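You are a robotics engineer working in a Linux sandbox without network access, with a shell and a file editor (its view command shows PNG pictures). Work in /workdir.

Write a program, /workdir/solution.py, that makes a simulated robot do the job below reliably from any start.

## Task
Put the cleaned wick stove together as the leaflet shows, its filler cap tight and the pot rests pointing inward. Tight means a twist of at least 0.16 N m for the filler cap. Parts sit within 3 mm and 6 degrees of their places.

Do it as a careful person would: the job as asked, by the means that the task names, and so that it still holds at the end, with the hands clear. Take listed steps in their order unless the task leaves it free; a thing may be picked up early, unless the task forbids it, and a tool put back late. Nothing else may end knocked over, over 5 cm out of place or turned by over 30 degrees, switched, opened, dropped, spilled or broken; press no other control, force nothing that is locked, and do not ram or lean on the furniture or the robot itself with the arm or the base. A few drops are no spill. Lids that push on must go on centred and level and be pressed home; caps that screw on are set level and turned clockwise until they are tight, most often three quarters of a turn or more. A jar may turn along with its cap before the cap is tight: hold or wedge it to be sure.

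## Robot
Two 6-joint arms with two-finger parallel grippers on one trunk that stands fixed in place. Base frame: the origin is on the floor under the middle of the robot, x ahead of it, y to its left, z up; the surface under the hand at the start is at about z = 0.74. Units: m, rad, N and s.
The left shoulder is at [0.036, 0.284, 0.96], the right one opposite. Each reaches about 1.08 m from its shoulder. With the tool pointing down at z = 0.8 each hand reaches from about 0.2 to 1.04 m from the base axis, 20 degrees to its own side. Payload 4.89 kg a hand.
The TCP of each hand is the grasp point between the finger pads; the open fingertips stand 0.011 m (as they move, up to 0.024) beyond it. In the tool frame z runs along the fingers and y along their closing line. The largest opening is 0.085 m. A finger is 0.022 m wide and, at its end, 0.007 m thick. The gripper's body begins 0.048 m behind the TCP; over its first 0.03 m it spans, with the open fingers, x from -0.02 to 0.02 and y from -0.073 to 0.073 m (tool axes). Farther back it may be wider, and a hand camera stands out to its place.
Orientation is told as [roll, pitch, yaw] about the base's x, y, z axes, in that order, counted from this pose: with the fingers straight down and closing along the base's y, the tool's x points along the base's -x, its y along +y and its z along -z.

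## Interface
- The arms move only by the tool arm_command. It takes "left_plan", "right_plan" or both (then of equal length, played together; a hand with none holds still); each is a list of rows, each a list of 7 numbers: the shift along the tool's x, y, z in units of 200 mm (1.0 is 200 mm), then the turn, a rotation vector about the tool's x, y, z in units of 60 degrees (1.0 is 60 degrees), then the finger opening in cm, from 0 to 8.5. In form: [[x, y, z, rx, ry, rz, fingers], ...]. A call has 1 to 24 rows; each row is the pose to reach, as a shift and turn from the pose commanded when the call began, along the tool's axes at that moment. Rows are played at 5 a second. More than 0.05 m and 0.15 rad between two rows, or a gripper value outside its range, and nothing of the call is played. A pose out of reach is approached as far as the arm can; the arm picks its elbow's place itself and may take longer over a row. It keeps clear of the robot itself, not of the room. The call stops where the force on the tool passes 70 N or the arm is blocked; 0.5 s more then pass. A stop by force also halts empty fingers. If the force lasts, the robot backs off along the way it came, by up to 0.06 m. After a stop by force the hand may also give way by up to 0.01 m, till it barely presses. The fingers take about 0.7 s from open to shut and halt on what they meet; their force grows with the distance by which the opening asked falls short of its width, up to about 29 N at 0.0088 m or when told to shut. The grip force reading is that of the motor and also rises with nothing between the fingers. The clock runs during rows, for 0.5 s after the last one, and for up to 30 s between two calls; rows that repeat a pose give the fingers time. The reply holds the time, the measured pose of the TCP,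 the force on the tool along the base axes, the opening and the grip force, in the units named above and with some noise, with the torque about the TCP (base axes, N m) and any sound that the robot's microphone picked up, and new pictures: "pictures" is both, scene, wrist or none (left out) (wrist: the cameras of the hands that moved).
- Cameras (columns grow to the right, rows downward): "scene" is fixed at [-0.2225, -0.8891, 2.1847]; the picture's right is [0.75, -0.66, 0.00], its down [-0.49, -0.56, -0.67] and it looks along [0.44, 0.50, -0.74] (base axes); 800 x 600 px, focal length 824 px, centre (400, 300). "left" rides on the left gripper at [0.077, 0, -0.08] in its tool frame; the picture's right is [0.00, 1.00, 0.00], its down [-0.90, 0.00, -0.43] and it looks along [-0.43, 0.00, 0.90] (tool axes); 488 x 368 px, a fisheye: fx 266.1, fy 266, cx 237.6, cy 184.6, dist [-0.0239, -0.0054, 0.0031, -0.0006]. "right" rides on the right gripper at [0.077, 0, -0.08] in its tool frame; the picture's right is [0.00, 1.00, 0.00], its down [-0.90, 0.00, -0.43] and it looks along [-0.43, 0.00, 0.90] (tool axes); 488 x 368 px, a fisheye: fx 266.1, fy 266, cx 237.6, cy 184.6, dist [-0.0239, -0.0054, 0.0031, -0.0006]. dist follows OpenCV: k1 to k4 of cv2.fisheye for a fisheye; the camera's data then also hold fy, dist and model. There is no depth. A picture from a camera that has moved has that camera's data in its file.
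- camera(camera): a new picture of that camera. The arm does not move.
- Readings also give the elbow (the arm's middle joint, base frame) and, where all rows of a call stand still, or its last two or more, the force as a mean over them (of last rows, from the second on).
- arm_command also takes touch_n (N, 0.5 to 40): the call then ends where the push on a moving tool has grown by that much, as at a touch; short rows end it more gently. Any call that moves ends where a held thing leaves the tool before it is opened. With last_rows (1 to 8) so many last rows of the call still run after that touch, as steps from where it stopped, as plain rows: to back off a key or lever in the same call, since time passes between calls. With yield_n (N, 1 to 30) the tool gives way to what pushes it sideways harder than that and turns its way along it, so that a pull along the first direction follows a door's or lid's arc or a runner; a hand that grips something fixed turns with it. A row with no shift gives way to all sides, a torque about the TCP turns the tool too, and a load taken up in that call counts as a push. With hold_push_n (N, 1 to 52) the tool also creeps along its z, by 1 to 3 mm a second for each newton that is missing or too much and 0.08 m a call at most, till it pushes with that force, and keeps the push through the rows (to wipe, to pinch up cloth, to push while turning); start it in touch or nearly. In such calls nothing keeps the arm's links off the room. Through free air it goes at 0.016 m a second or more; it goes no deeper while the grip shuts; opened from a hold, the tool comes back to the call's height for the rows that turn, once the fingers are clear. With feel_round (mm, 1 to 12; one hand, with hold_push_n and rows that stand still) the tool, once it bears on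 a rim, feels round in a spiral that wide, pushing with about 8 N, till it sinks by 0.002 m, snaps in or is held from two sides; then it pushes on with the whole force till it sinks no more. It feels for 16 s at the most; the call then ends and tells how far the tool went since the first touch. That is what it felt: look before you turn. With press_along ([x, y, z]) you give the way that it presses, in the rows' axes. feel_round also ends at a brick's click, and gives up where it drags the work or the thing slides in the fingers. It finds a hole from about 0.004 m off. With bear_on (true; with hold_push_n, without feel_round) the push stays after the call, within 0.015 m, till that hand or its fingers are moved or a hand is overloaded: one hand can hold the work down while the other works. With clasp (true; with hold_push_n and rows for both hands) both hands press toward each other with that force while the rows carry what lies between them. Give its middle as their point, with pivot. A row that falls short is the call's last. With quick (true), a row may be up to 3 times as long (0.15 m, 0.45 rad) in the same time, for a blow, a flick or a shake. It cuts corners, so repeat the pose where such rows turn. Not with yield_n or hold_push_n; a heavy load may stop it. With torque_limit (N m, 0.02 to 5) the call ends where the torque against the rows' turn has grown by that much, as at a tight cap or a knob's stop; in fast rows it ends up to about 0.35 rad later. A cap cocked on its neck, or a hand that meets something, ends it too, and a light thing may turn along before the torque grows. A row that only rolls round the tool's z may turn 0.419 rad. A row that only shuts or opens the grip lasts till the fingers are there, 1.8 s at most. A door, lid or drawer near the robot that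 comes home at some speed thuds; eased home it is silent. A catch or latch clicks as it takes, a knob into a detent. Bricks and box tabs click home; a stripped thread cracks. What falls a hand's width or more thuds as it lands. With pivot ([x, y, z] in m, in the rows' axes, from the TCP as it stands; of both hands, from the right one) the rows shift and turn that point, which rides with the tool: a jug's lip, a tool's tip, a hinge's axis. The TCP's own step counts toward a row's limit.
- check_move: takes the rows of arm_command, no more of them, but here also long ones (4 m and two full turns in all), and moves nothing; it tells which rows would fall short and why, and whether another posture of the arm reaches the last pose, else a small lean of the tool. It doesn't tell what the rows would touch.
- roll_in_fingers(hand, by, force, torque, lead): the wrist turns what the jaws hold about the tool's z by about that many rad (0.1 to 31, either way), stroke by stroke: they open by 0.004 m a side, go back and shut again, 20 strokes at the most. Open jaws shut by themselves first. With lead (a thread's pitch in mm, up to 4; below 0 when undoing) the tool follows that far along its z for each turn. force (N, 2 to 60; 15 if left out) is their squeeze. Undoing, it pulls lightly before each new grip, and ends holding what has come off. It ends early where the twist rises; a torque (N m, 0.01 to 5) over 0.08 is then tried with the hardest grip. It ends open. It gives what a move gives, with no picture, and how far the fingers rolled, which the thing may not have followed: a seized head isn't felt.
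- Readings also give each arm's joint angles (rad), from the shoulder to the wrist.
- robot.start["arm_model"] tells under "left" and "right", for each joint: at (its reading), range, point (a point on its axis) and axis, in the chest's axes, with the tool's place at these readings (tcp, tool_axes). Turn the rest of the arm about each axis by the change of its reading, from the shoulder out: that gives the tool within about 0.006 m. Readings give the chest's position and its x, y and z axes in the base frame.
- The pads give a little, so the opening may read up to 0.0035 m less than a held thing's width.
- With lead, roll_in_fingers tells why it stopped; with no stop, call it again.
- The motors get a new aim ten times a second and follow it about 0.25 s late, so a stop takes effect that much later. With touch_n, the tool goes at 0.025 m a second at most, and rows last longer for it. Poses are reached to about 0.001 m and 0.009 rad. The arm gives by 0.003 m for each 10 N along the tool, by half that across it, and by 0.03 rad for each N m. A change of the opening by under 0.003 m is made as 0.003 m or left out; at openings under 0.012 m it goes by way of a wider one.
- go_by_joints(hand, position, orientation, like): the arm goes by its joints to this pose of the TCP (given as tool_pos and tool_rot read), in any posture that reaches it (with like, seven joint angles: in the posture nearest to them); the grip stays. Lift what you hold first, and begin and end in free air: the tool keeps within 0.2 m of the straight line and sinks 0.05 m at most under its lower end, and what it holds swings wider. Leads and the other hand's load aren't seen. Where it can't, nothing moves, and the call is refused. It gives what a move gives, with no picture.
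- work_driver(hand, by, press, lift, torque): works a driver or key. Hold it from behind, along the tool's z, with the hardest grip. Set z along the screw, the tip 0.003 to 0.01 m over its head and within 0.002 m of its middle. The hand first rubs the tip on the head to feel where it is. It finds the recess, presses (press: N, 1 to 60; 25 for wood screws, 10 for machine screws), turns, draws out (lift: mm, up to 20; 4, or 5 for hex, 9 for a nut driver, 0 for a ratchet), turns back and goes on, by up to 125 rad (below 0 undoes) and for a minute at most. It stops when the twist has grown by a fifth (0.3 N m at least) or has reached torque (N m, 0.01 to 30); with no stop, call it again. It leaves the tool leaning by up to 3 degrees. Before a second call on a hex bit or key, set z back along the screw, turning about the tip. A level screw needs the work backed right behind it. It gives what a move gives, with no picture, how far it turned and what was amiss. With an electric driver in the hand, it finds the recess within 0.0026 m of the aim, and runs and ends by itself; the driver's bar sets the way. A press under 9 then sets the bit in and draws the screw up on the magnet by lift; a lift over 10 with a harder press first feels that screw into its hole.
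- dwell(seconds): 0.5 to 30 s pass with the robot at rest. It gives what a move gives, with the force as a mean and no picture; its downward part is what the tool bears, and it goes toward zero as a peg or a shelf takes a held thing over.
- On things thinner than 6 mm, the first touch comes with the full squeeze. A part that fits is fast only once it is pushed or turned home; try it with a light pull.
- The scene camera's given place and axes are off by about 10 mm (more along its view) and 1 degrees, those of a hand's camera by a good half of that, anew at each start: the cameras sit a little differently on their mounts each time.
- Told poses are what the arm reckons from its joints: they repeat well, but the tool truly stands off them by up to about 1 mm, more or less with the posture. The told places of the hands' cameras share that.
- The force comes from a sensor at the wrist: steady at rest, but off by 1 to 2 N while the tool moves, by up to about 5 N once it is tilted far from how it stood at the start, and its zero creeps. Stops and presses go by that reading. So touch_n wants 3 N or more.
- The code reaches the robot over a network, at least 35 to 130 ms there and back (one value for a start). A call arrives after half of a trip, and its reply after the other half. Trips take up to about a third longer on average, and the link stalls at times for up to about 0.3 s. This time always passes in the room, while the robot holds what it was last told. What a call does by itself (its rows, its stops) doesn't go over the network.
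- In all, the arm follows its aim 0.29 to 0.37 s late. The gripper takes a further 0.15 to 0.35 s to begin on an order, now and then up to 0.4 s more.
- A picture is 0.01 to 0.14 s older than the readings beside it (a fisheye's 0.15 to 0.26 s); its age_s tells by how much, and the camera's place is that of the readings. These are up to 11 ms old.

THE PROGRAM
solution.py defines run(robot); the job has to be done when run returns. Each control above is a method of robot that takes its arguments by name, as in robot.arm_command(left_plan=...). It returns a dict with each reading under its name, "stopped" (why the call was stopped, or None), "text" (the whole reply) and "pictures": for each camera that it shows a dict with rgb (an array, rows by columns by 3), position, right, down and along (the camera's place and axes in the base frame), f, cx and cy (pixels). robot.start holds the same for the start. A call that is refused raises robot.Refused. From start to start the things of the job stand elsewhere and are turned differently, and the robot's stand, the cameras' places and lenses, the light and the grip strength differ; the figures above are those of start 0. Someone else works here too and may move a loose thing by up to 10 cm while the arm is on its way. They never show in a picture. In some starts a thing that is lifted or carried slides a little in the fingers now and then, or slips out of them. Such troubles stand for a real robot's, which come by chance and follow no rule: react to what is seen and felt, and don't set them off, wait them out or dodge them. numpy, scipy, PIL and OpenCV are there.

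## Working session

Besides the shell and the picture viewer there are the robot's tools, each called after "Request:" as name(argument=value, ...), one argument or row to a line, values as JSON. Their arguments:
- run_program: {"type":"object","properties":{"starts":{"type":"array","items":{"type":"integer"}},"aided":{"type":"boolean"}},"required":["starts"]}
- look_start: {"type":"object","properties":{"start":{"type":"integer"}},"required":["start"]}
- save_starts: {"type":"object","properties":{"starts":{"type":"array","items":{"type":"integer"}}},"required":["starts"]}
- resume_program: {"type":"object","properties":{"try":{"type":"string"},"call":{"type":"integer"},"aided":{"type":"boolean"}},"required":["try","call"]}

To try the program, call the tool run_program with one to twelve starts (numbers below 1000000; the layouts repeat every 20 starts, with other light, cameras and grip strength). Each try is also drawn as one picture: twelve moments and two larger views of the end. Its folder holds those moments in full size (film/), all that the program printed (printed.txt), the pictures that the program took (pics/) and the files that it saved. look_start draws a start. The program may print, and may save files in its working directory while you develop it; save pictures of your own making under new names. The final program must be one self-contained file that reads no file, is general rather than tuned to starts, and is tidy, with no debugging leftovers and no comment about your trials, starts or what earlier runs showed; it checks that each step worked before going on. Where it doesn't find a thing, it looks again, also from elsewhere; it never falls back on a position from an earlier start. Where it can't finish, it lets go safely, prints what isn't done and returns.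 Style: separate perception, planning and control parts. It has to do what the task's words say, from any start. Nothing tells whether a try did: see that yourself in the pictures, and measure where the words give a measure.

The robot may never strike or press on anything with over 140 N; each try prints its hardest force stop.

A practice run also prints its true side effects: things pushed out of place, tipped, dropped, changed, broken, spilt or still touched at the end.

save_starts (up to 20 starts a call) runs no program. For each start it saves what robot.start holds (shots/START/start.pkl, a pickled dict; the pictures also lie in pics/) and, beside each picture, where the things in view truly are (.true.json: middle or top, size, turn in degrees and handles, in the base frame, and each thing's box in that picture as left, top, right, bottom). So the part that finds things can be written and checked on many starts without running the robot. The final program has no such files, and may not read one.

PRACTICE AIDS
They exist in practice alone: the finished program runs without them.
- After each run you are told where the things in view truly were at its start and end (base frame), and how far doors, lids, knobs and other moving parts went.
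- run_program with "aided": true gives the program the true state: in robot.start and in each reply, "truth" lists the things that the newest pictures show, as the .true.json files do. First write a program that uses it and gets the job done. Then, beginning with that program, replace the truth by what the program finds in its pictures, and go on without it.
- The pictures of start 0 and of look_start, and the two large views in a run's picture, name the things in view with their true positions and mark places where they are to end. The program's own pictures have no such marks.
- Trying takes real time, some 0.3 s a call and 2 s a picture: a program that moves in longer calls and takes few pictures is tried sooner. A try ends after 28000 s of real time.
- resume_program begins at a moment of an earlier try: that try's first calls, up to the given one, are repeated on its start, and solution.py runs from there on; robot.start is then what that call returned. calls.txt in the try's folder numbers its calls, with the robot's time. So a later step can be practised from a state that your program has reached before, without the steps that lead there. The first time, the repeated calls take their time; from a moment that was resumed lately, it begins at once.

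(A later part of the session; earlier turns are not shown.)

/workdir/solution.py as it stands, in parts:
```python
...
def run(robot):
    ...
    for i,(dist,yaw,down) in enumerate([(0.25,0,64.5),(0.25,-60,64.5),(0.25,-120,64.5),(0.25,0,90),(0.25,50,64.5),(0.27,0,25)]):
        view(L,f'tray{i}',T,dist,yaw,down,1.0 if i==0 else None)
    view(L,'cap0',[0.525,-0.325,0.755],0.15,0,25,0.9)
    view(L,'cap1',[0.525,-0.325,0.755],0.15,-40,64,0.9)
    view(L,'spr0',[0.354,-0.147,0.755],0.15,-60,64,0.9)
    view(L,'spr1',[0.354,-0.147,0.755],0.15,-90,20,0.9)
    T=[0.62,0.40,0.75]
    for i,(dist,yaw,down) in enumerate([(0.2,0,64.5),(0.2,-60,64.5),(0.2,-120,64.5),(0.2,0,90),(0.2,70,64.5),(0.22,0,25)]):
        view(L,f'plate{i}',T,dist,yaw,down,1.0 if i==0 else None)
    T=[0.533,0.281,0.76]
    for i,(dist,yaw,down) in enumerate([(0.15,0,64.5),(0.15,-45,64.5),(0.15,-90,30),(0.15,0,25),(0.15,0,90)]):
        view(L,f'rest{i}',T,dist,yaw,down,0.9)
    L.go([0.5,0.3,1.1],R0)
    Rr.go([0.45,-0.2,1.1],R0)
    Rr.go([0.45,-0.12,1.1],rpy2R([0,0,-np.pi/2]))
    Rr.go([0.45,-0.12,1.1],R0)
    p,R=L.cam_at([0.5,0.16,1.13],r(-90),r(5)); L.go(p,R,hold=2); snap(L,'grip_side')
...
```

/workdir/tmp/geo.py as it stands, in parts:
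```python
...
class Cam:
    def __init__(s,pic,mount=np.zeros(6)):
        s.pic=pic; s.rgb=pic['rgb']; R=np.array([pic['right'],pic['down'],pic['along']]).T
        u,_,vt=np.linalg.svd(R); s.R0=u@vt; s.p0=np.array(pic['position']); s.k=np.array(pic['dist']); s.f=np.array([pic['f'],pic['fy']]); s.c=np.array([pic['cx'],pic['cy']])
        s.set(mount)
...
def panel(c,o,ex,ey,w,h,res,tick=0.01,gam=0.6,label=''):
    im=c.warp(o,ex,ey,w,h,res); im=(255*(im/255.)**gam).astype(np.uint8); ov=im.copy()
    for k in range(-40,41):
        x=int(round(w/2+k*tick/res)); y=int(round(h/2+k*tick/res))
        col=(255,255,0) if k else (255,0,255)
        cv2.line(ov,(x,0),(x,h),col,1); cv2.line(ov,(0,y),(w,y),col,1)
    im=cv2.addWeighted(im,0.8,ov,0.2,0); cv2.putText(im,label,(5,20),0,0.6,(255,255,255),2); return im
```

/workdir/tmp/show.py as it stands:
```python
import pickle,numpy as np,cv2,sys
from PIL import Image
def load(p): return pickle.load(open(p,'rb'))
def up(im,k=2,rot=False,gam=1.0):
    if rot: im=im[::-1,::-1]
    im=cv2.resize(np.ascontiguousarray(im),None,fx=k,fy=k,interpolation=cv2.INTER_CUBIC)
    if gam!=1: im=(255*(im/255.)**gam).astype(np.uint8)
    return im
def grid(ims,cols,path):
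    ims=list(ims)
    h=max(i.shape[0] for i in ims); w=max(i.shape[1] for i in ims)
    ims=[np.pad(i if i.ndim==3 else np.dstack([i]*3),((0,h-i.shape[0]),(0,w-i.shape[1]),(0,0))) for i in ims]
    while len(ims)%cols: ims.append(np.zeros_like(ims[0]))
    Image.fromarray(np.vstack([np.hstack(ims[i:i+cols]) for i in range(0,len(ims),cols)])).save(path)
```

View /workdir/tmp/a.png

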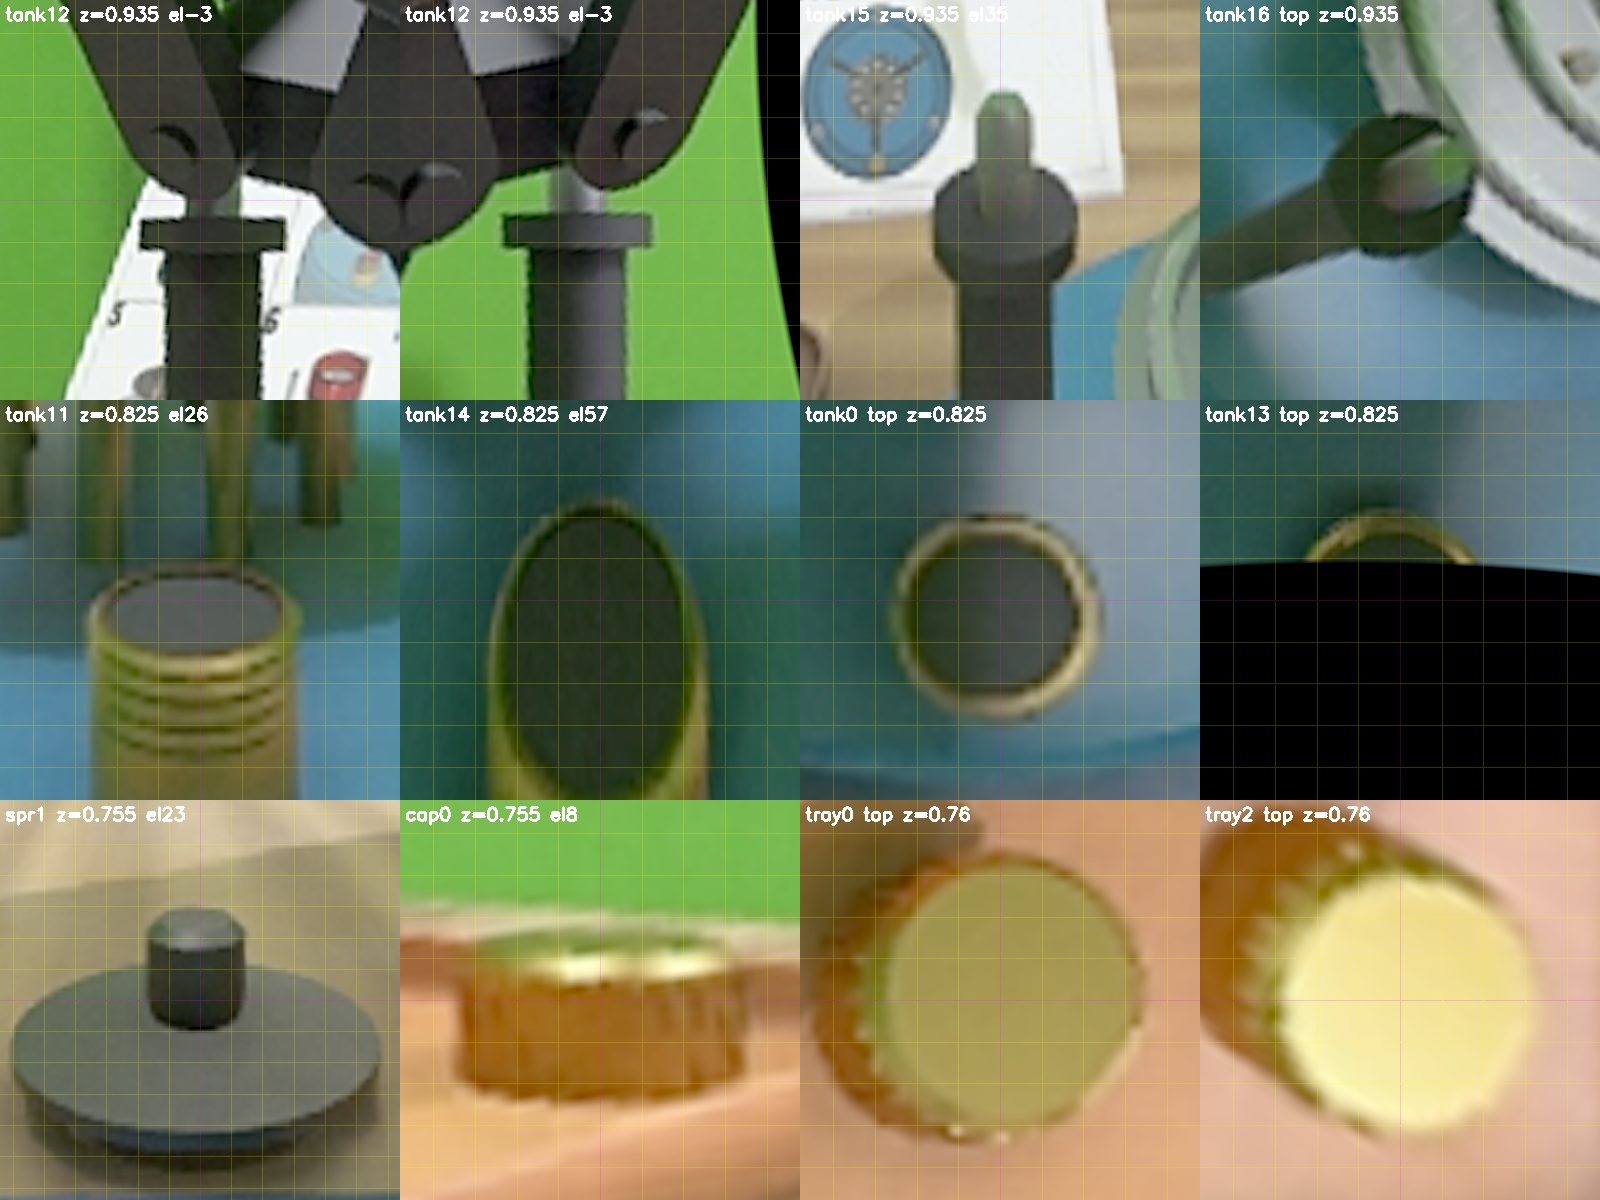

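View /workdir/tmp/b.png

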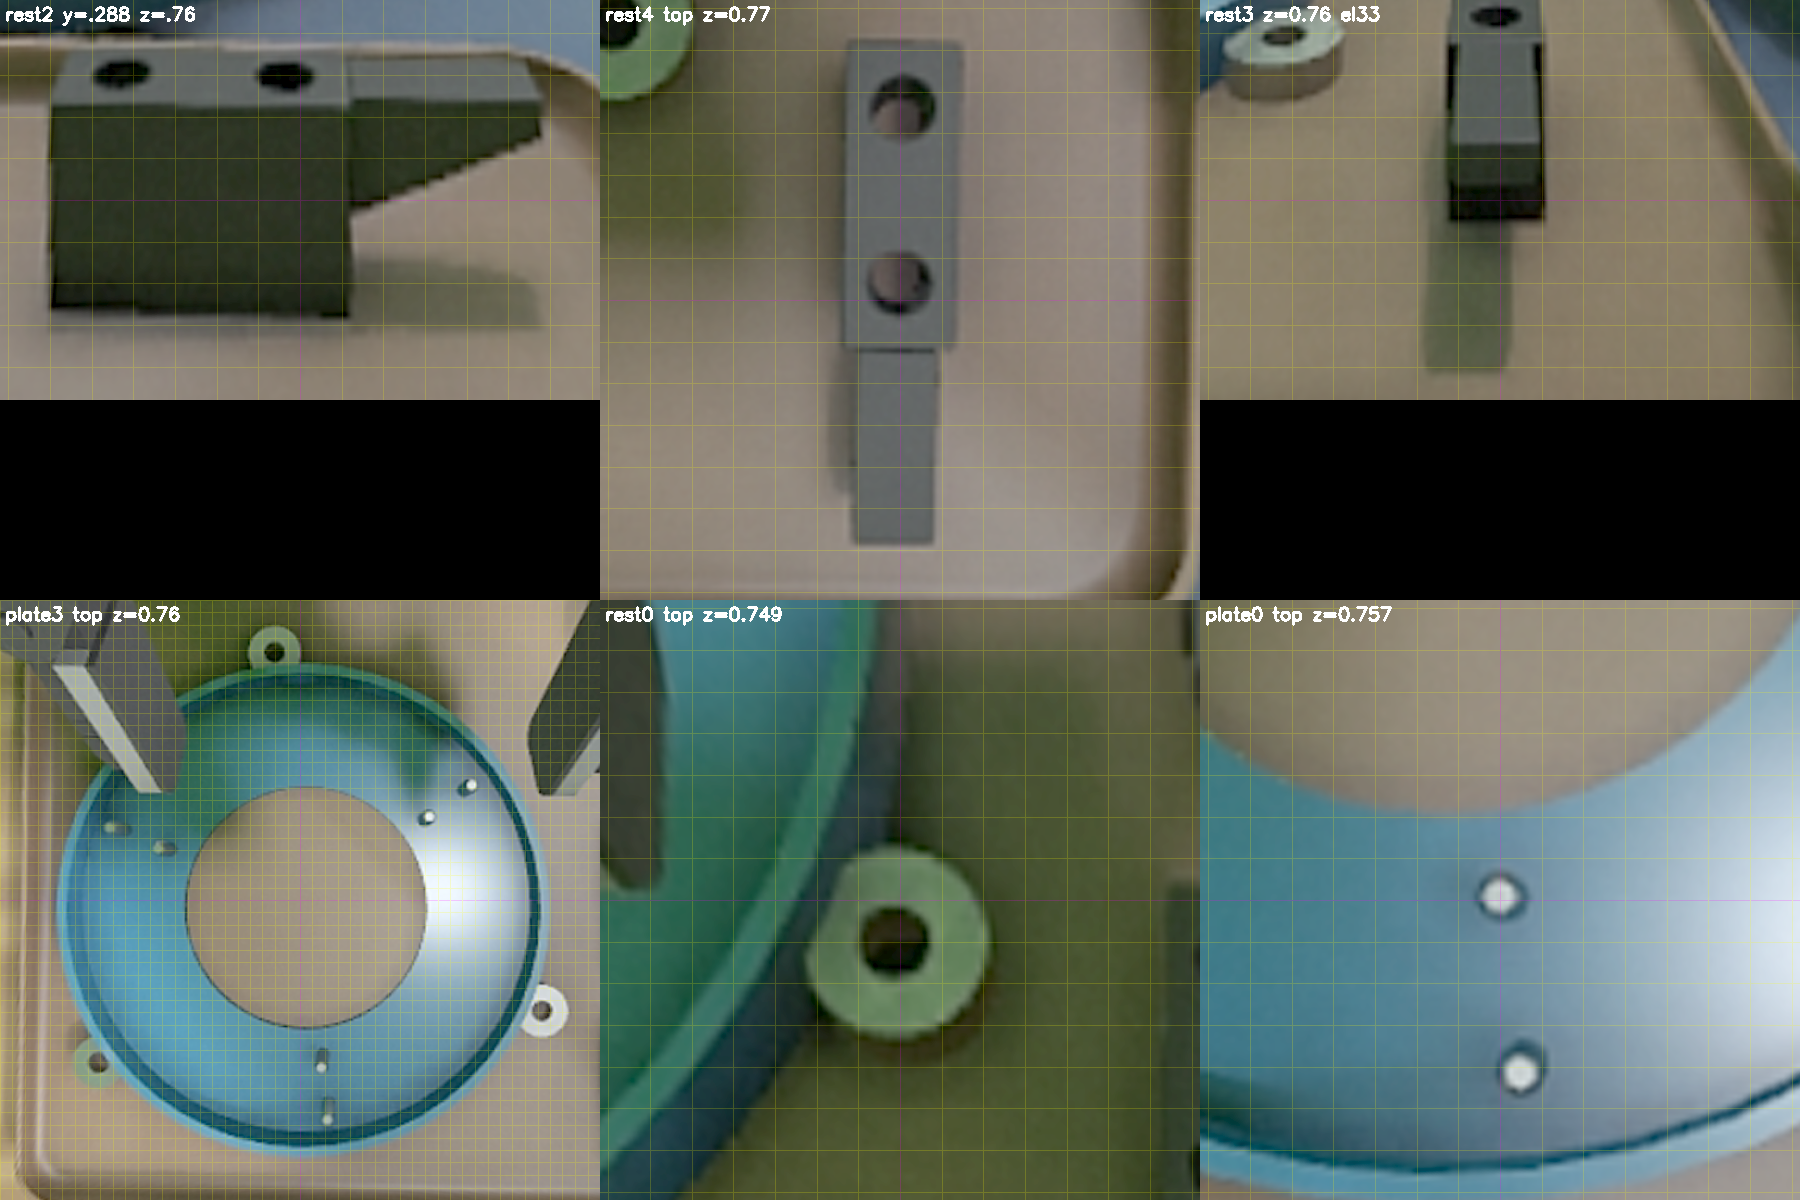

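```bash
cd /workdir; python3 - <<'E'
import sys; sys.path.insert(0,'tmp')
from geo import *
s=load('runs/004_start3/shots.pkl'); m=np.load('tmp/mount3L.npy')
C={n:Cam(s[n]['pic'],m) for n in s}
ims=[panel(C[n],[0.5,-0.08+0.011,1.15],[-1,0,0],[0,0,-1],500,500,0.0004,0.01,0.45,label=n) for n in ['grip_back85','grip_back3','grip_back1.5','grip_back0']]
ims.append(panel(C['grip_side'],[0.45,-0.12,1.17],[-1,0,0],[0,0,-1],500,500,0.0005,0.01,0.45,label='side z=1.17'))
ims+= [up(s[n]['pic']['rgb'],1,True,0.5) for n in ['own3','own1.5','own0']]
grid(ims,4,'tmp/a.png')
E
```

```text
(no output)
```

View /workdir/tmp/a.png

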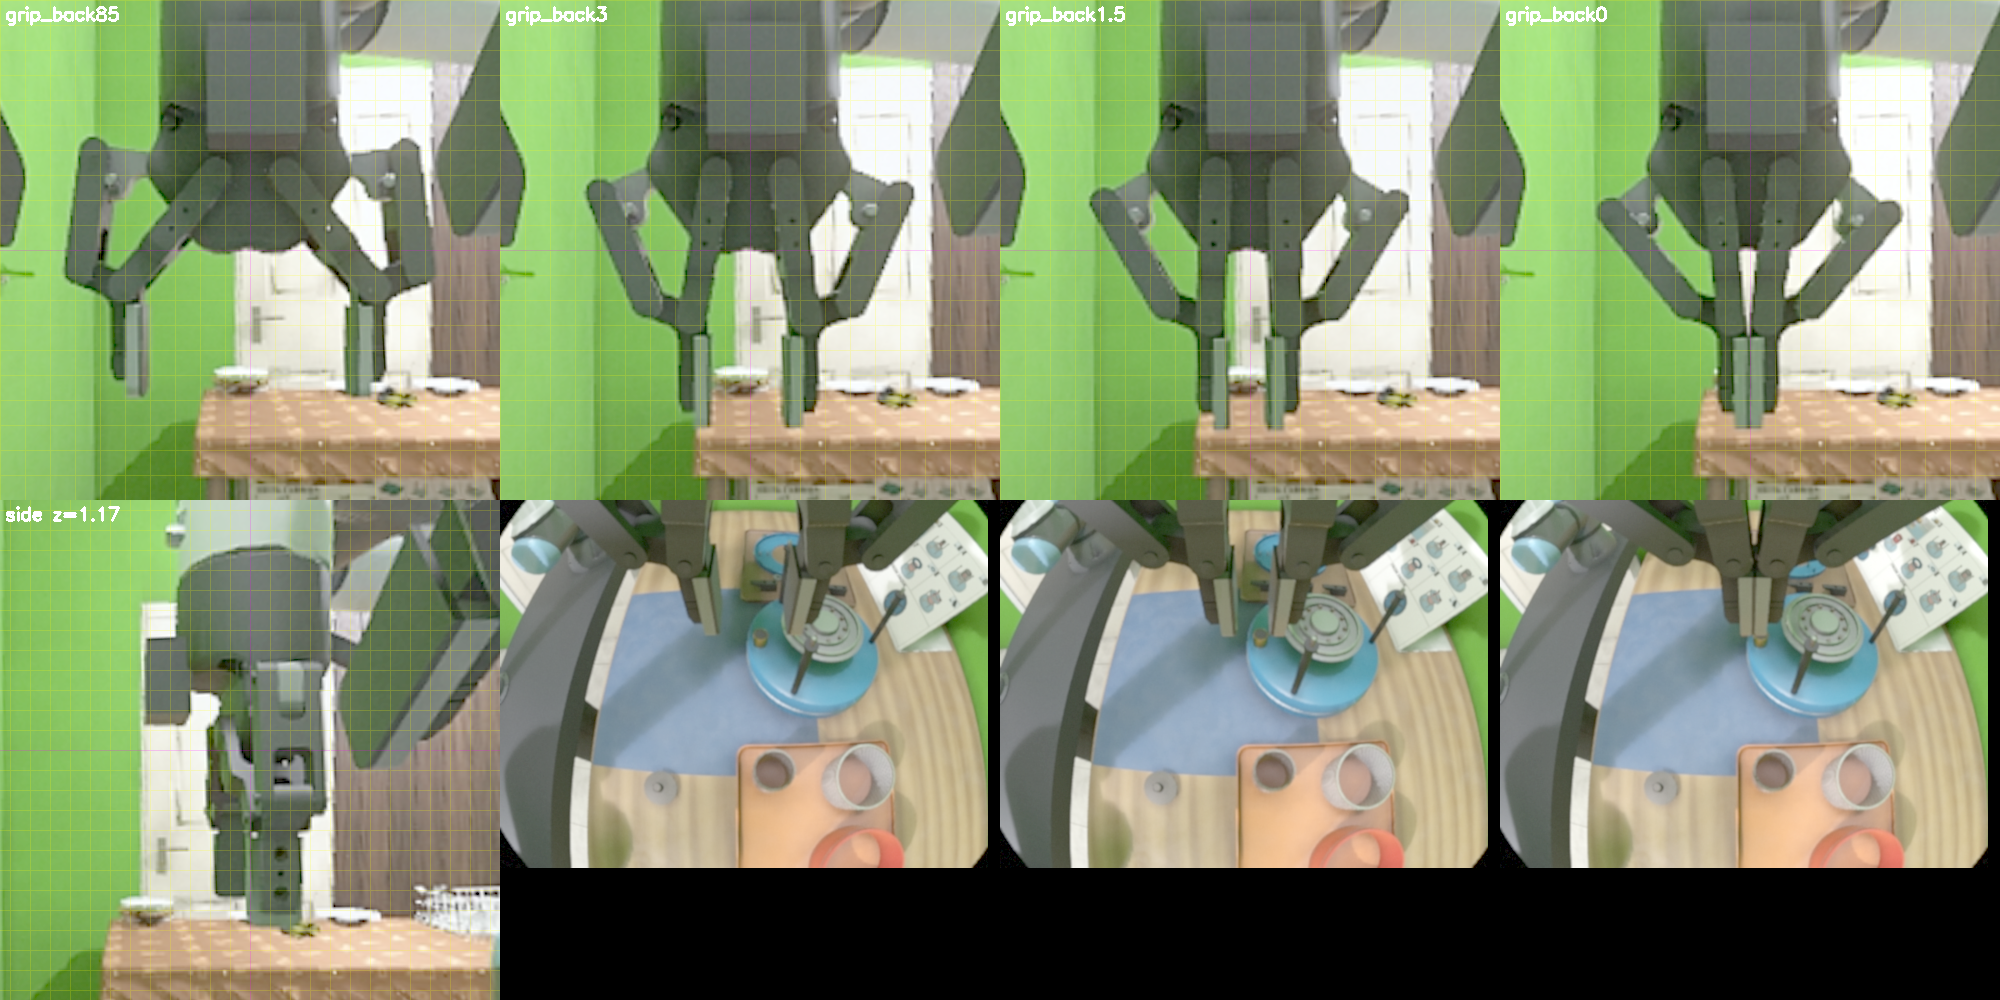

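```bash
mkdir -p /workdir/src; cd /workdir; cat > src/a_head.py <<'E'
"""Assembles the wick stove in the leaflet's order with the two hand cameras as the only eyes."""
import itertools

import cv2
import numpy as np
from scipy.spatial.transform import Rotation

MM = 0.001
DEG = np.pi / 180
UP = np.array([0.0, 0.0, 1.0])


# ======================================================================================
# Geometry
# ======================================================================================

def frame(position=(0, 0, 0), axes=np.eye(3)):
    pose = np.eye(4)
    pose[:3, :3], pose[:3, 3] = axes, position
    return pose


def turn(vector):
    return Rotation.from_rotvec(np.array(vector, float)).as_matrix()


def turn_between(start, goal):
    """Rotation vector, in the base's axes, that takes one pose's axes to another's."""
    return Rotation.from_matrix(goal[:3, :3] @ start[:3, :3].T).as_rotvec()


def upright(position, yaw=0.0):
    return frame(position, turn(UP * yaw))


def inverse(pose):
    return frame(-pose[:3, :3].T @ pose[:3, 3], pose[:3, :3].T)


def apply(pose, points):
    return np.asarray(points) @ pose[:3, :3].T + pose[:3, 3]


def shifted(pose, shift):
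    return frame(pose[:3, 3] + shift, pose[:3, :3])


def nudged(pose, step):
    """The pose shifted by step[:3] and turned about its own origin by step[3:]."""
    return frame(pose[:3, 3] + step[:3], turn(step[3:]) @ pose[:3, :3])


def offset(start, goal):
    return np.r_[goal[:3, 3] - start[:3, 3], turn_between(start, goal)]


def yaw_of(pose):
    return np.arctan2(pose[1, 0], pose[0, 0])


def tilt_of(pose):
    return np.arccos(np.clip(pose[2, 2], -1, 1))


def heading(angle):
    angle = np.asarray(angle, float)
    return np.stack([np.cos(angle), np.sin(angle), np.zeros_like(angle)], -1)


def wrapped(angle, period=2 * np.pi):
    return (angle + period / 2) % period - period / 2


def unit(vectors):
    return vectors / (np.linalg.norm(vectors, axis=-1, keepdims=True) + 1e-12)


def span(low, high, start, step):
    """Where along the lines start + t * step a coordinate lies between low and high."""
    step = np.where(np.abs(step) < 1e-9, 1e-9, step)
    a, b = (low - start) / step, (high - start) / step
    return np.minimum(a, b), np.maximum(a, b)


class Tube:
    """An upright hollow or solid cylinder; sizes in mm."""

    def __init__(self, inner, outer, bottom, top, at=(0, 0)):
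        self.inner, self.outer, self.bottom, self.top = (v * MM for v in (inner, outer, bottom, top))
        self.at = np.array(at[:2]) * MM

    def _within(self, radius, start, step):
        start, step = start[:, :2] - self.at, step[:, :2]
        square = (step ** 2).sum(1) + 1e-12
        middle = -(start * step).sum(1) / square
        half = middle ** 2 - ((start ** 2).sum(1) - radius ** 2) / square
        half = np.where(half > 0, np.sqrt(np.abs(half)), -1e3)
        return middle - half, middle + half

    def cuts(self, start, step, margin):
        """Which of the segments from start to start + step pass through the body."""
        enter, leave = span(self.bottom - margin, self.top + margin, start[:, 2], step[:, 2])
        near, far = self._within(self.outer + margin, start, step)
        enter, leave = np.maximum(np.maximum(enter, near), 0), np.minimum(np.minimum(leave, far), 1)
        if not self.inner:
            return enter < leave
        near, far = self._within(self.inner - margin, start, step)
        return (enter < leave) & ~((near <= enter) & (leave <= far))

    def distance(self, points):
        radius = np.linalg.norm(points[:, :2] - self.at, axis=1)
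        across = np.maximum(radius - self.outer, self.inner - radius if self.inner else -1)
        along = np.maximum(points[:, 2] - self.top, self.bottom - points[:, 2])
        return np.hypot(np.maximum(across, 0), np.maximum(along, 0)) + np.minimum(np.maximum(across, along), 0)


class Box:
    """A box between two corners; sizes in mm."""

    def __init__(self, corner, opposite):
        self.low, self.high = np.minimum(corner, opposite) * MM, np.maximum(corner, opposite) * MM

    def cuts(self, start, step, margin):
        enter, leave = span(self.low - margin, self.high + margin, start, step)
        return np.maximum(enter.max(1), 0) < np.minimum(leave.min(1), 1)

    def distance(self, points):
        outside = np.maximum(self.low - points, points - self.high)
        return np.linalg.norm(np.maximum(outside, 0), axis=1) + np.minimum(outside.max(1), 0)


E
cat > src/b_shapes.py <<'E'
# ======================================================================================
# The parts and the hand
# ======================================================================================

def ring(radius, height, at=(0, 0), count=None):
    """Points and tangents of a level circle; sizes in mm."""
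    count = count or int(np.clip(2.2 * radius, 14, 110))
    angles = (np.arange(count) + 0.5) * 2 * np.pi / count
    return (heading(angles) * radius + [at[0], at[1], height]) * MM, heading(angles + np.pi / 2)


def line(start, end, pitch=2.5):
    """Points and tangents of a straight edge, short of its corners; sizes in mm."""
    start, end = np.array(start, float), np.array(end, float)
    count = max(int(np.linalg.norm(end - start) / pitch), 2)
    points = np.linspace(start, end, count + 2)[1:-1]
    return points * MM, np.tile(unit(end - start), (count, 1))


def flanks(radius, bottom, top, at=(0, 0), count=8):
    """Points on the axis of an upright cylinder and its radius: its outline depends on the eye."""
    axis = np.linspace([at[0], at[1], bottom], [at[0], at[1], top], count + 2)[1:-1]
    return np.c_[axis, np.full(count, radius)] * MM


class Shape:
    """A rigid thing: the bodies that fill it and the edges that a camera can see on it."""

    def __init__(self, name, bodies, edges, cylinders=()):
        self.name, self.bodies = name, bodies
        self.points = np.vstack([points for points, _ in edges])
        self.tangents = np.vstack([tangents for _, tangents in edges])
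        self.cylinders = np.vstack(cylinders) if cylinders else np.zeros((0, 4))
        self.groups = np.concatenate([np.full(len(p), i) for i, (p, _) in enumerate(edges)] + 2 * [np.full(len(c), len(edges) + i) for i, c in enumerate(cylinders)])

    def edges(self, eye):
        """Points and tangents of all edges as seen from eye, in the shape's own frame."""
        axis, radius = self.cylinders[:, :3], self.cylinders[:, 3]
        to_eye = eye - axis
        bearing = np.arctan2(to_eye[:, 1], to_eye[:, 0])
        spread = np.arccos(np.minimum(radius / (np.hypot(to_eye[:, 0], to_eye[:, 1]) + 1e-9), 1))
        sides = [axis + radius[:, None] * heading(bearing + sign * spread) for sign in (-1, 1)]
        return np.vstack([self.points] + sides), np.vstack([self.tangents, np.tile(UP, (2 * len(axis), 1))])

    def hides(self, points, eye, margin):
        step = eye - points
        start = points + unit(step) * MM
        return np.any([body.cuts(start, step, margin) for body in self.bodies], axis=0)

    def distance(self, points):
        return np.min([body.distance(points) for body in self.bodies], axis=0)


def sleeve(name, inner, outer, height):
    return Shape(name, [Tube(inner, outer, 0, height)],
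                 [ring(outer, height), ring(inner, height), ring(outer, 0), ring(inner, 0)],
                 [flanks(outer, 0, height, count=14)])


def make_shapes(d):
    POSTS = [d['post_R'] * heading(k * 120 * DEG) for k in range(3)]
    NECK = (-d['neck_R'], 0)
    PEGS = [r * heading((60 + k * 120) * DEG) for k in range(3) for r in (d['peg1'], d['peg2'])]
    out = {}
    out['tank'] = Shape("tank",
        [Tube(0, 121, 0, 58), Tube(0, 70, 106, 109), Tube(0, 24, 109, 118), Tube(40.5, 43, 109, 115), Tube(59, 62, 109, 115), Tube(0, 12.5, 58, 84, NECK)]
        + [Tube(0, 5.8, 58, 189, at) for at in POSTS] + [Tube(0, 8.7, 189, 193, at) for at in POSTS],
        [ring(d['disc_r'], d['disc_z']), ring(d['boss_r'], d['boss_z']), ring(d['neck_r'], d['neck_z'], NECK, 36), ring(d['r2_r'], d['r2_z']), ring(d['r1_r'], d['r1_z'])]
        + [ring(d['collar_r'], d['collar_z'], at, 24) for at in POSTS],
        [flanks(d['post_r'], 62, 186, at, 20) for at in POSTS] + [flanks(d['neck_o'], 62, 82, NECK, 6)])
    out['plate'] = Shape("plate",
        [Tube(50, 97, 0, 3), Tube(94.5, 98, 0, 16)] + [Tube(4, 11, 0, 6, at) for at in POSTS],
        [ring(d['hole_r'], d['hole_z']), ring(d['rim_o'], d['rim_z']), ring(d['rim_i'], d['rim_z'])]
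        + [ring(d['lug_r'], d['lug_z'], at, 24) for at in POSTS] + [ring(d['eye_r'], d['lug_z'], at) for at in POSTS]
        + [ring(d['peg_r'], d['peg_z'], at, 10) for at in PEGS],
        [flanks(d['peg_o'], 3, 13, at, 3) for at in PEGS])
    out['small'] = sleeve('small', d['s_i'], d['s_o'], d['s_h'])
    out['large'] = sleeve('large', d['l_i'], d['l_o'], d['l_h'])
    out['shield'] = sleeve('shield', d['h_i'], d['h_o'], d['h_h'])
    out['spreader'] = Shape('spreader', [Tube(0, 24, 0, 8), Tube(0, 29, 8, 11), Tube(0, 7.8, 11, 26)], [ring(d['sp_r'], d['sp_z']), ring(d['kn_r'], d['kn_z'])], [flanks(d['kn_o'], 11, 25, count=5)])
    out['cap'] = Shape('cap', [Tube(0, 17, 0, 14), Tube(0, 15, 14, 16)], [ring(d['cap_r'], d['cap_z']), ring(d['cap_o'], 0)], [flanks(d['cap_o'], 0, 14, count=5)])
    b, w, h, n, v = d['r_b'], d['r_w'], d['r_h'], d['r_n'], d['r_v']
    ed = []
    for y in (-1, 1):
        ed += [line((-b, y * w, z), (b, y * w, z)) for z in (0, h)] + [line((x, y * w, 0), (x, y * w, h)) for x in (-b, b)]
        ed += [line((-n, y * v, h), (-b, y * v, h)), line((-n, y * v, h - 4), (-b, y * v, h - 13))]
    ed += [line((b, -w, h), (b, w, h)), line((b, -w, 0), (b, w, 0)), line((-b, -w, 0), (-b, w, 0)), line((-n, -v, h), (-n, v, h)), line((-n, -v, h - 4), (-n, v, h - 4))]
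    ed += [ring(d['r_hr'], h, (x, 0)) for x in (-d['r_hx'], d['r_hx'])]
    out['rest'] = Shape('rest', [Box((-18.5, -7, 0), (18.5, 7, 26)), Box((-41.5, -5, 22), (-18.5, 5, 26)), Box((-30, -5, 17.5), (-18.5, 5, 26))], ed)
    return out

DIMS = dict(post_R=108, neck_R=100, peg1=64, peg2=85, disc_r=70, disc_z=109, boss_r=23, boss_z=118, neck_r=10.5, neck_z=85, r2_r=58.5, r2_z=115, r1_r=40, r1_z=115,
            collar_r=8.7, collar_z=193, post_r=5.8, neck_o=12.5, hole_r=50, hole_z=3, rim_o=98, rim_i=94, rim_z=16, lug_r=11, lug_z=6, eye_r=4.1, peg_r=2, peg_z=14, peg_o=3,
            s_i=25.3, s_o=28.5, s_h=80, l_i=44.3, l_o=47.5, l_h=80, h_i=63.5, h_o=66.5, h_h=78, sp_r=29, sp_z=11, kn_r=6, kn_z=27, kn_o=7.8, cap_r=15, cap_z=16, cap_o=17,
            r_b=18.5, r_w=7, r_h=26, r_n=41.5, r_v=5, r_hr=4, r_hx=10.5)


def finger_reach(opening):
    """How far the fingertips stand beyond the TCP."""
    return np.interp(opening, [0, 0.015, 0.03, 0.06, 0.085], [0.0215, 0.0215, 0.0205, 0.0165, 0.0085])


def hand_bodies(opening):
    """Boxes that enclose the fingers and the gripper, in the tool frame."""
    half, tip = opening / 2 / MM, finger_reach(opening) / MM
    bodies = [Box((-19, -73, -85), (19, 73, tip - 62))]
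    for side in (-1, 1):
        bodies += [Box((-11, side * half, tip - 38), (11, side * (half + 7), tip)),
                   Box((-8, side * half, tip - 38), (8, side * (half + 13), tip - 6)),
                   Box((-19, side * (half - 3), tip - 62), (19, side * (half + 36), tip - 37))]
    return bodies


E
cat > src/c_fit.py <<'E'
# ======================================================================================
# Perception
# ======================================================================================

class Mount:
    """How a hand camera truly sits, relative to the place that the robot tells."""

    def __init__(self):
        self.pose = np.eye(4)


class Picture:
    """A fisheye picture of a hand camera, with the state of that hand."""

    def __init__(self, data, mount, tool, opening):
        self.mount, self.tool, self.opening = mount, tool, opening
        axes = np.column_stack([data["right"], data["down"], data["along"]])
        self.told = frame(data["position"], Rotation.from_matrix(axes).as_matrix())
        self.focal = np.array([data["f"], data.get("fy", data["f"])])
        self.centre = np.array([data["cx"], data["cy"]])
        self.distortion = np.r_[np.asarray(data.get("dist", np.zeros(4)))[::-1], 1.0]
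        self.colour = cv2.GaussianBlur(np.asarray(data["rgb"], np.float32) / 255, (0, 0), 0.7)
        self.size = np.array(self.colour.shape[1::-1])
        self.hand = hand_bodies(opening)

    @property
    def pose(self):
        return self.told @ self.mount.pose

    @property
    def eye(self):
        return self.pose[:3, 3]

    def project(self, points):
        local = apply(inverse(self.pose), points)
        across = np.hypot(local[..., 0], local[..., 1]) + 1e-12
        angle = np.arctan2(across, local[..., 2])
        scale = angle * np.polyval(self.distortion, np.minimum(angle ** 2, 2.0)) / across
        return local[..., :2] * scale[..., None] * self.focal + self.centre

    def shows(self, points):
        """Which points lie within the picture and aren't behind the hand itself."""
        pixels = self.project(points)
        inside = np.all((pixels > 5) & (pixels < self.size - 6), axis=-1)
        inside &= np.linalg.norm((pixels - self.centre) / self.focal, axis=-1) < 0.98
        start = apply(inverse(self.tool), points)
        step = apply(inverse(self.tool), self.eye) - start
        return inside & ~np.any([body.cuts(start, step, 1.5 * MM) for body in self.hand], axis=0)

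    def sample(self, pixels, image=None):
        pixels = pixels.astype(np.float32)
        return cv2.remap(self.colour if image is None else image, pixels[..., 0], pixels[..., 1],
                         cv2.INTER_LINEAR, borderMode=cv2.BORDER_REPLICATE)


class Thing:
    """A shape at a pose in the base frame."""

    def __init__(self, shape, pose):
        self.shape, self.pose = shape, pose

    @property
    def position(self):
        return self.pose[:3, 3]

    def hides(self, points, eye, margin):
        back = inverse(self.pose)
        return self.shape.hides(apply(back, points), apply(back, eye), margin)

    def distance(self, points):
        return self.shape.distance(apply(inverse(self.pose), points))


class EdgeMatch:
    """The visible edge points of a thing in a picture, each paired with a nearby image edge."""

    STEP = 0.5
    FAINT = 0.012

    def __init__(self, thing, picture, others, reach):
        points, tangents = thing.shape.edges(apply(inverse(thing.pose), picture.eye))
        points, tangents = apply(thing.pose, points), tangents @ thing.pose[:3, :3].T
        seen = picture.shows(points) & ~thing.hides(points, picture.eye, -0.3 * MM)
        seen &= np.abs((unit(points - picture.eye) * tangents).sum(1)) < 0.96
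        for other in others:
            if other is not thing:
                seen &= ~other.hides(points, picture.eye, 1.0 * MM)
        self.seen = seen
        self.points = points[seen]
        self.pixels = picture.project(self.points)
        along = unit(picture.project(self.points + tangents[seen] * 1e-4) - self.pixels)
        self.normals = along[:, ::-1] * [1, -1]
        self.gaps, self.weights = np.zeros(0), np.zeros(0)
        if len(self.points):
            self._search(picture, along, reach)

    def _search(self, picture, along, reach):
        places = np.arange(-np.ceil(reach) - 1.5, np.ceil(reach) + 1.6, self.STEP)
        probes = self.pixels[:, None] + places[:, None] * self.normals[:, None]
        before, middle, after = (picture.sample(probes + k * along[:, None]) for k in (-1.5, 0, 1.5))
        profile = (before + middle + after) / 3
        slope = np.linalg.norm(profile[:, 3:] - profile[:, :-3], axis=2) / (3 * self.STEP)
        sideways = np.linalg.norm(after - before, axis=2) / 3
        places = (places[3:] + places[:-3])[1:-1] / 2
        low, peak, high = slope[:, :-2], slope[:, 1:-1], slope[:, 2:]
        strength = np.maximum(peak - sideways[:, 2:-3], 0) * ((peak >= low) & (peak > high))
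        strength = strength ** 2 / (strength ** 2 + self.FAINT ** 2) * (strength / 0.1 + 1e-9) ** 0.2
        best = np.argmax(strength * np.exp(-(places / reach) ** 2), axis=1)
        rows = np.arange(len(best))
        low, peak, high = low[rows, best], peak[rows, best], high[rows, best]
        self.gaps = places[best] + self.STEP * np.clip((high - low) / (4 * peak - 2 * low - 2 * high + 1e-9), -1, 1)
        self.weights = np.minimum(strength[rows, best], 1)

    def support(self):
        """How many of the points have an image edge just where they should."""
        return float(np.sum(self.weights * np.exp(-(self.gaps / 1.2) ** 2)))

    def slopes(self, picture):
        """Pixels across the edge for each metre that a point moves along the base's axes."""
        moved = picture.project(self.points[:, None] + np.eye(3) * 1e-5) - self.pixels[:, None]
        return (moved * self.normals[:, None]).sum(2) / 1e-5


def freedom(across=0.0, height=0.0, tilt=0.0, yaw=0.0):
    """How far a pose may be expected to lie off its first guess."""
    return np.maximum([across, across, height, tilt, tilt, yaw], 1e-6)


def fit(freedoms, pictures, others=(), reaches=(4, 3, 2, 1.5, 1.5), mount=None):
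    """Moves the things (keys of freedoms), and the mount if given, till their edges match the pictures."""
    things = list(freedoms)
    scene = things + [other for other in others if other not in freedoms]
    guesses = [thing.pose for thing in things]
    spreads = np.concatenate([freedoms[thing] for thing in things] + [[6 * MM] * 3 + [0.7 * DEG] * 3] * bool(mount))
    for reach in reaches:
        rows, gaps, weights = [], [], []
        for (index, thing), picture in itertools.product(enumerate(things), pictures):
            match = EdgeMatch(thing, picture, scene, reach)
            slopes = match.slopes(picture)
            row = np.zeros((len(slopes), len(spreads)))
            row[:, 6 * index:6 * index + 6] = np.c_[slopes, np.cross(match.points - thing.position, slopes)]
            if mount:
                row[:, -6:] = -np.c_[slopes @ picture.told[:3, :3],
                                     np.cross(match.points - picture.eye, slopes) @ picture.told[:3, :3]]
            rows.append(row), gaps.append(match.gaps), weights.append(match.weights)
        rows, gaps, weights = np.vstack(rows) * spreads, np.concatenate(gaps), np.concatenate(weights)
        drift = [offset(guess, thing.pose) for guess, thing in zip(guesses, things)]
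        drift = np.concatenate(drift + ([offset(np.eye(4), mount.pose)] if mount else [])) / spreads
        step = np.zeros(len(spreads))
        for scale in (reach, reach / 2, reach / 3, reach / 3):
            trust = 0.3 * weights / (1 + ((gaps - rows @ step) / scale) ** 2)
            step = np.linalg.solve(rows.T @ (rows * trust[:, None]) + np.eye(len(step)), rows.T @ (trust * gaps) - drift)
        step *= spreads
        for index, thing in enumerate(things):
            thing.pose = nudged(thing.pose, step[6 * index:6 * index + 6])
        if mount:
            mount.pose = nudged(mount.pose, step[-6:])


def agreement(thing, pictures, others=()):
    """The share of a thing's visible edge points that the pictures confirm."""
    matches = [EdgeMatch(thing, picture, others, 1.5) for picture in pictures]
    return sum(match.support() for match in matches) / (sum(len(match.gaps) for match in matches) + 10)


E
cat > tmp/dev.py <<'E'
import os; os.environ['OMP_NUM_THREADS']='1'; os.environ['OPENBLAS_NUM_THREADS']='1'
import sys,glob; sys.path.insert(0,'/workdir/tmp')
from show import *
for _f in sorted(glob.glob('/workdir/src/[a-x]_*.py')): exec(compile(open(_f).read(),_f,'exec'),globals())
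np.set_printoptions(precision=2,suppress=True,linewidth=160)
def toolpose(pos,rot): return frame(pos,Rotation.from_euler('xyz',rot).as_matrix()@np.diag([-1.,1,-1]))
def draw(pic,things,k=2,others=(),gam=0.7,crop=None):
    im=cv2.resize(pic.colour,None,fx=k,fy=k,interpolation=cv2.INTER_CUBIC); im=(255*np.clip(im,0,1)**gam).astype(np.uint8); allp=[]
    for t in things:
        m=EdgeMatch(t,pic,list(things)+list(others),1.5); allp.append(m.pixels)
        for p,g,w in zip(m.pixels,m.gaps,m.weights):
            q=(p+0.5)*k-0.5; good=w>0.4 and abs(g)<1
            cv2.circle(im,(int(q[0]*16),int(q[1]*16)),16,(0,255,0) if good else (255,0,255),-1,cv2.LINE_AA,4)
    if crop and len(allp[0]):
        c=((allp[0].min(0)+allp[0].max(0))/2*k).astype(int); x=int(np.clip(c[0]-crop//2,0,max(0,im.shape[1]-crop))); y=int(np.clip(c[1]-crop//2,0,max(0,im.shape[0]-crop)))
        im=im[y:y+crop,x:x+crop]
    return np.ascontiguousarray(im[::-1,::-1])
def pv(p): return np.r_[p[:3,3]*1000,Rotation.from_matrix(p[:3,:3]).as_rotvec()/DEG]
E
cat > tmp/meas.py <<'E'
from dev import *
s=load('runs/004_start3/shots.pkl'); m=np.load('tmp/mount3L.npy')
M=Mount(); M.pose=frame(m[:3],turn(m[3:]))
P={n:Picture(s[n]['pic'],M,toolpose(s[n]['pos'],s[n]['rot']),0.085) for n in s}
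nm=np.array([pv(inverse(p.tool)@p.told) for n,p in P.items() if n[:3]!='own']); print('nominal',nm.mean(0),nm.std(0))
d=dict(DIMS); S=make_shapes(d)
T=dict(tank=Thing(S['tank'],upright([0.6125,0.0873,0.74],2*DEG)),plate=Thing(S['plate'],upright([0.615,0.418,0.744],7*DEG)),
 small=Thing(S['small'],upright([0.533,-0.12,0.744])),large=Thing(S['large'],upright([0.665,-0.138,0.744])),shield=Thing(S['shield'],upright([0.66,-0.282,0.744])),
 spreader=Thing(S['spreader'],upright([0.354,-0.147,0.74])),cap=Thing(S['cap'],upright([0.525,-0.325,0.744])),rest=Thing(S['rest'],upright([0.5445,0.281,0.744],-1*DEG)))
tk=[f'tank{i}' for i in range(17)]; tr=[f'tray{i}' for i in range(6)]+['cap0','cap1']; pl=[f'plate{i}' for i in range(6)]+[f'rest{i}' for i in range(5)]
V=dict(tank=tk,plate=pl,small=tr,large=tr,shield=tr,cap=tr,spreader=['spr0','spr1','tray2','tray1','tank2','tank3'],rest=pl)
keys=dict(tank='post_R neck_R disc_r disc_z boss_r boss_z neck_r neck_z r2_r r2_z r1_r r1_z collar_r collar_z post_r neck_o',plate='post_R peg1 peg2 hole_r hole_z rim_o rim_i rim_z lug_r lug_z eye_r peg_r peg_z peg_o',
 small='s_i s_o s_h',large='l_i l_o l_h',shield='h_i h_o h_h',spreader='sp_r sp_z kn_r kn_z kn_o',cap='cap_r cap_z cap_o',rest='r_b r_w r_h r_n r_v r_hr r_hx')
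for k,t in T.items():
    pics=[P[n] for n in V[k]]; d=dict(DIMS); ks=keys[k].split()
    fr=freedom(0.005,0,0,0.05 if k in('tank','plate','rest') else 0)
    fit({t:fr},pics,T.values(),reaches=(6,4,3,2))
    for it in range(6):
        A=[];b=[];w=[]
        alt=[]
        for q in ks:
            e=dict(d); e[q]+=1e-4; alt.append(make_shapes(e)[k])
        for p in pics:
            mt=EdgeMatch(t,p,T.values(),2 if it<3 else 1.5); sl=mt.slopes(p); eye=apply(inverse(t.pose),p.eye)
            try: A.append(np.array([((apply(t.pose,a.edges(eye)[0])[mt.seen]-mt.points)*sl).sum(1)/1e-4 for a in alt]).T); b.append(mt.gaps); w.append(mt.weights)
            except Exception as ex: pass
        A=np.vstack(A);b=np.concatenate(b);w=np.concatenate(w); w=w/(1+(b/0.7)**2)
        st=np.linalg.solve(A.T@(A*w[:,None])+np.eye(len(ks)),A.T@(w*b))
        for q,x in zip(ks,st): d[q]+=x+1e-3*np.pi
        t.shape=make_shapes(d)[k]; fit({t:fr},pics,T.values(),reaches=(2,1.5))
    print(k,pv(t.pose),'agree %.2f'%agreement(t,pics,T.values()),{q:round(float(d[q]),2) for q in ks})
    g=[];
    for p in pics:
        mt=EdgeMatch(t,p,T.values(),1.5); g.append(np.c_[t.shape.groups[mt.seen],mt.weights*np.exp(-(mt.gaps/1.2)**2)])
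    g=np.vstack(g); print('   groups',[ (int(i),round(float(g[g[:,0]==i,1].mean()),2)) for i in np.unique(g[:,0])][:16])
    if k in ('tank','plate'):
        for n in V[k]:
            u=Thing(t.shape,t.pose); fit({u:freedom(0.003,0.003,0,0.05)},[P[n]],[x for x in T.values() if x is not t],reaches=(2,1.5,1.5)); print('     ',n,(pv(u.pose)-pv(t.pose))[[0,1,2,5]])
grid([draw(P[n],T.values()) for n in ['tank0','tray1','plate1','rest1']],2,'tmp/a.png')
E
time python3 tmp/meas.py
```

```text
nominal [ 76.81   0.21 -80.34 -20.05 -20.1   88.42] [0.3  0.28 0.18 0.1  0.09 0.08]
tank [613.41  87.66 740.    -0.    -0.     1.85] agree 0.75 {'post_R': 108.05, 'neck_R': 100.7, 'disc_r': 69.01, 'disc_z': 110.63, 'boss_r': 21.88, 'boss_z': 119.88, 'neck_r': 10.32, 'neck_z': 84.62, 'r2_r': 57.63, 'r2_z': 116.43, 'r1_r': 39.59, 'r1_z': 116.89, 'collar_r': 8.87, 'collar_z': 192.74, 'post_r': 5.84, 'neck_o': 12.45}
   groups [(0, 0.86), (1, 0.77), (2, 0.67), (3, 0.65), (4, 0.74), (5, 0.6), (6, 0.58), (7, 0.62), (8, 0.92), (9, 0.72), (10, 0.92), (11, 0.83)]
      tank0 [ 0.13 -0.   -0.07 -0.05]
      tank1 [-0.15 -0.19 -0.19  0.01]
      tank2 [-0.18 -0.24 -0.45 -0.03]
      tank3 [-0.31 -0.27 -0.65 -0.06]
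      tank4 [-0.03 -0.14 -0.48  0.01]
      tank5 [ 0.11 -0.07  0.06  0.05]
      tank6 [ 0.31  0.19 -0.4  -0.07]
      tank7 [ 0.01  0.36 -0.99  0.1 ]
      tank8 [ 0.02  0.    0.19 -0.16]
      tank9 [ 0.09 -0.24  0.09  0.01]
      tank10 [-0.5  -0.17  0.53 -0.07]
      tank11 [-0.57  0.31 -0.27 -0.07]
      tank12 [-0.28  0.27  0.53 -0.04]
      tank13 [-0.12  0.41  0.45  0.03]
      tank14 [-0.24  0.12  0.71  0.04]
      tank15 [-0.06  0.29  0.63 -0.04]
      tank16 [ 0.06 -0.21  0.41  0.01]
plate [612.77 419.01 744.    -0.    -0.     6.67] agree 0.82 {'post_R': 107.83, 'peg1': 62.89, 'peg2': 83.89, 'hole_r': 51.47, 'hole_z': 1.58, 'rim_o': 99.26, 'rim_i': 95.35, 'rim_z': 14.89, 'lug_r': 10.72, 'lug_z': 7.93, 'eye_r': 4.14, 'peg_r': 1.63, 'peg_z': 16.83, 'peg_o': 2.96}
   groups [(1, 0.85), (2, 0.9), (3, 0.85), (4, 0.57), (5, 0.85), (6, 0.92), (7, 0.85), (8, 0.9), (9, 0.65), (10, 0.61), (11, 0.73), (12, 0.8), (13, 0.76), (14, 0.85), (15, 0.61), (16, 0.41)]
      plate0 [0.2  0.09 0.03 0.02]
      plate1 [ 0.   -0.04  0.15  0.  ]
      plate2 [-0.29 -0.04 -0.17 -0.01]
      plate3 [ 0.21 -0.06 -0.15  0.02]
      plate4 [ 0.06  0.11 -0.24 -0.04]
      plate5 [-0.58  0.2   0.04  0.08]
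      rest0 [-0.17 -0.13  0.16  0.03]
      rest1 [-0.14 -0.02  0.35  0.01]
      rest2 [-0.41 -0.24  0.65 -0.12]
      rest3 [-0.53 -0.07  0.19  0.1 ]
      rest4 [-0.15  0.25 -0.37  0.07]
small [ 533.89 -120.41  744.     -0.      0.     -0.  ] agree 0.74 {'s_i': 25.32, 's_o': 28.46, 's_h': 80.88}
   groups [(0, 0.77), (1, 0.81), (2, 0.64), (3, 0.67), (4, 0.77)]
large [ 665.7  -138.54  744.     -0.     -0.     -0.  ] agree 0.79 {'l_i': 44.4, 'l_o': 47.39, 'l_h': 81.26}
   groups [(0, 0.84), (1, 0.88), (2, 0.65), (3, 0.7), (4, 0.68)]
shield [ 660.8  -282.79  744.     -0.      0.     -0.  ] agree 0.67 {'h_i': 63.1, 'h_o': 66.44, 'h_h': 78.8}
   groups [(0, 0.69), (1, 0.71), (2, 0.64), (3, 0.69), (4, 0.58)]
spreader [ 355.3  -146.87  740.      0.     -0.     -0.  ] agree 0.61 {'sp_r': 28.66, 'sp_z': 10.19, 'kn_r': 5.64, 'kn_z': 28.06, 'kn_o': 7.64}
   groups [(0, 0.73), (1, 0.39), (2, 0.47)]
cap [ 525.42 -326.74  744.      0.     -0.      0.  ] agree 0.67 {'cap_r': 15.42, 'cap_z': 15.55, 'cap_o': 17.24}
   groups [(0, 0.64), (1, 0.72), (2, 0.76)]
rest [545.56 280.74 744.    -0.     0.    -1.48] agree 0.70 {'r_b': 18.33, 'r_w': 6.86, 'r_h': 26.84, 'r_n': 42.29, 'r_v': 4.91, 'r_hr': 3.69, 'r_hx': 10.49}
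   groups [(0, 0.55), (1, 0.82), (2, 0.82), (3, 0.86), (4, 0.73), (5, 0.83), (6, 0.53), (7, 0.75), (8, 0.45), (9, 0.47), (10, 0.79), (11, 0.58), (12, 0.62), (13, 0.79), (14, 0.16), (15, 0.69)]
real	0m10.231s
user	0m9.839s
sys	0m0.270s
```

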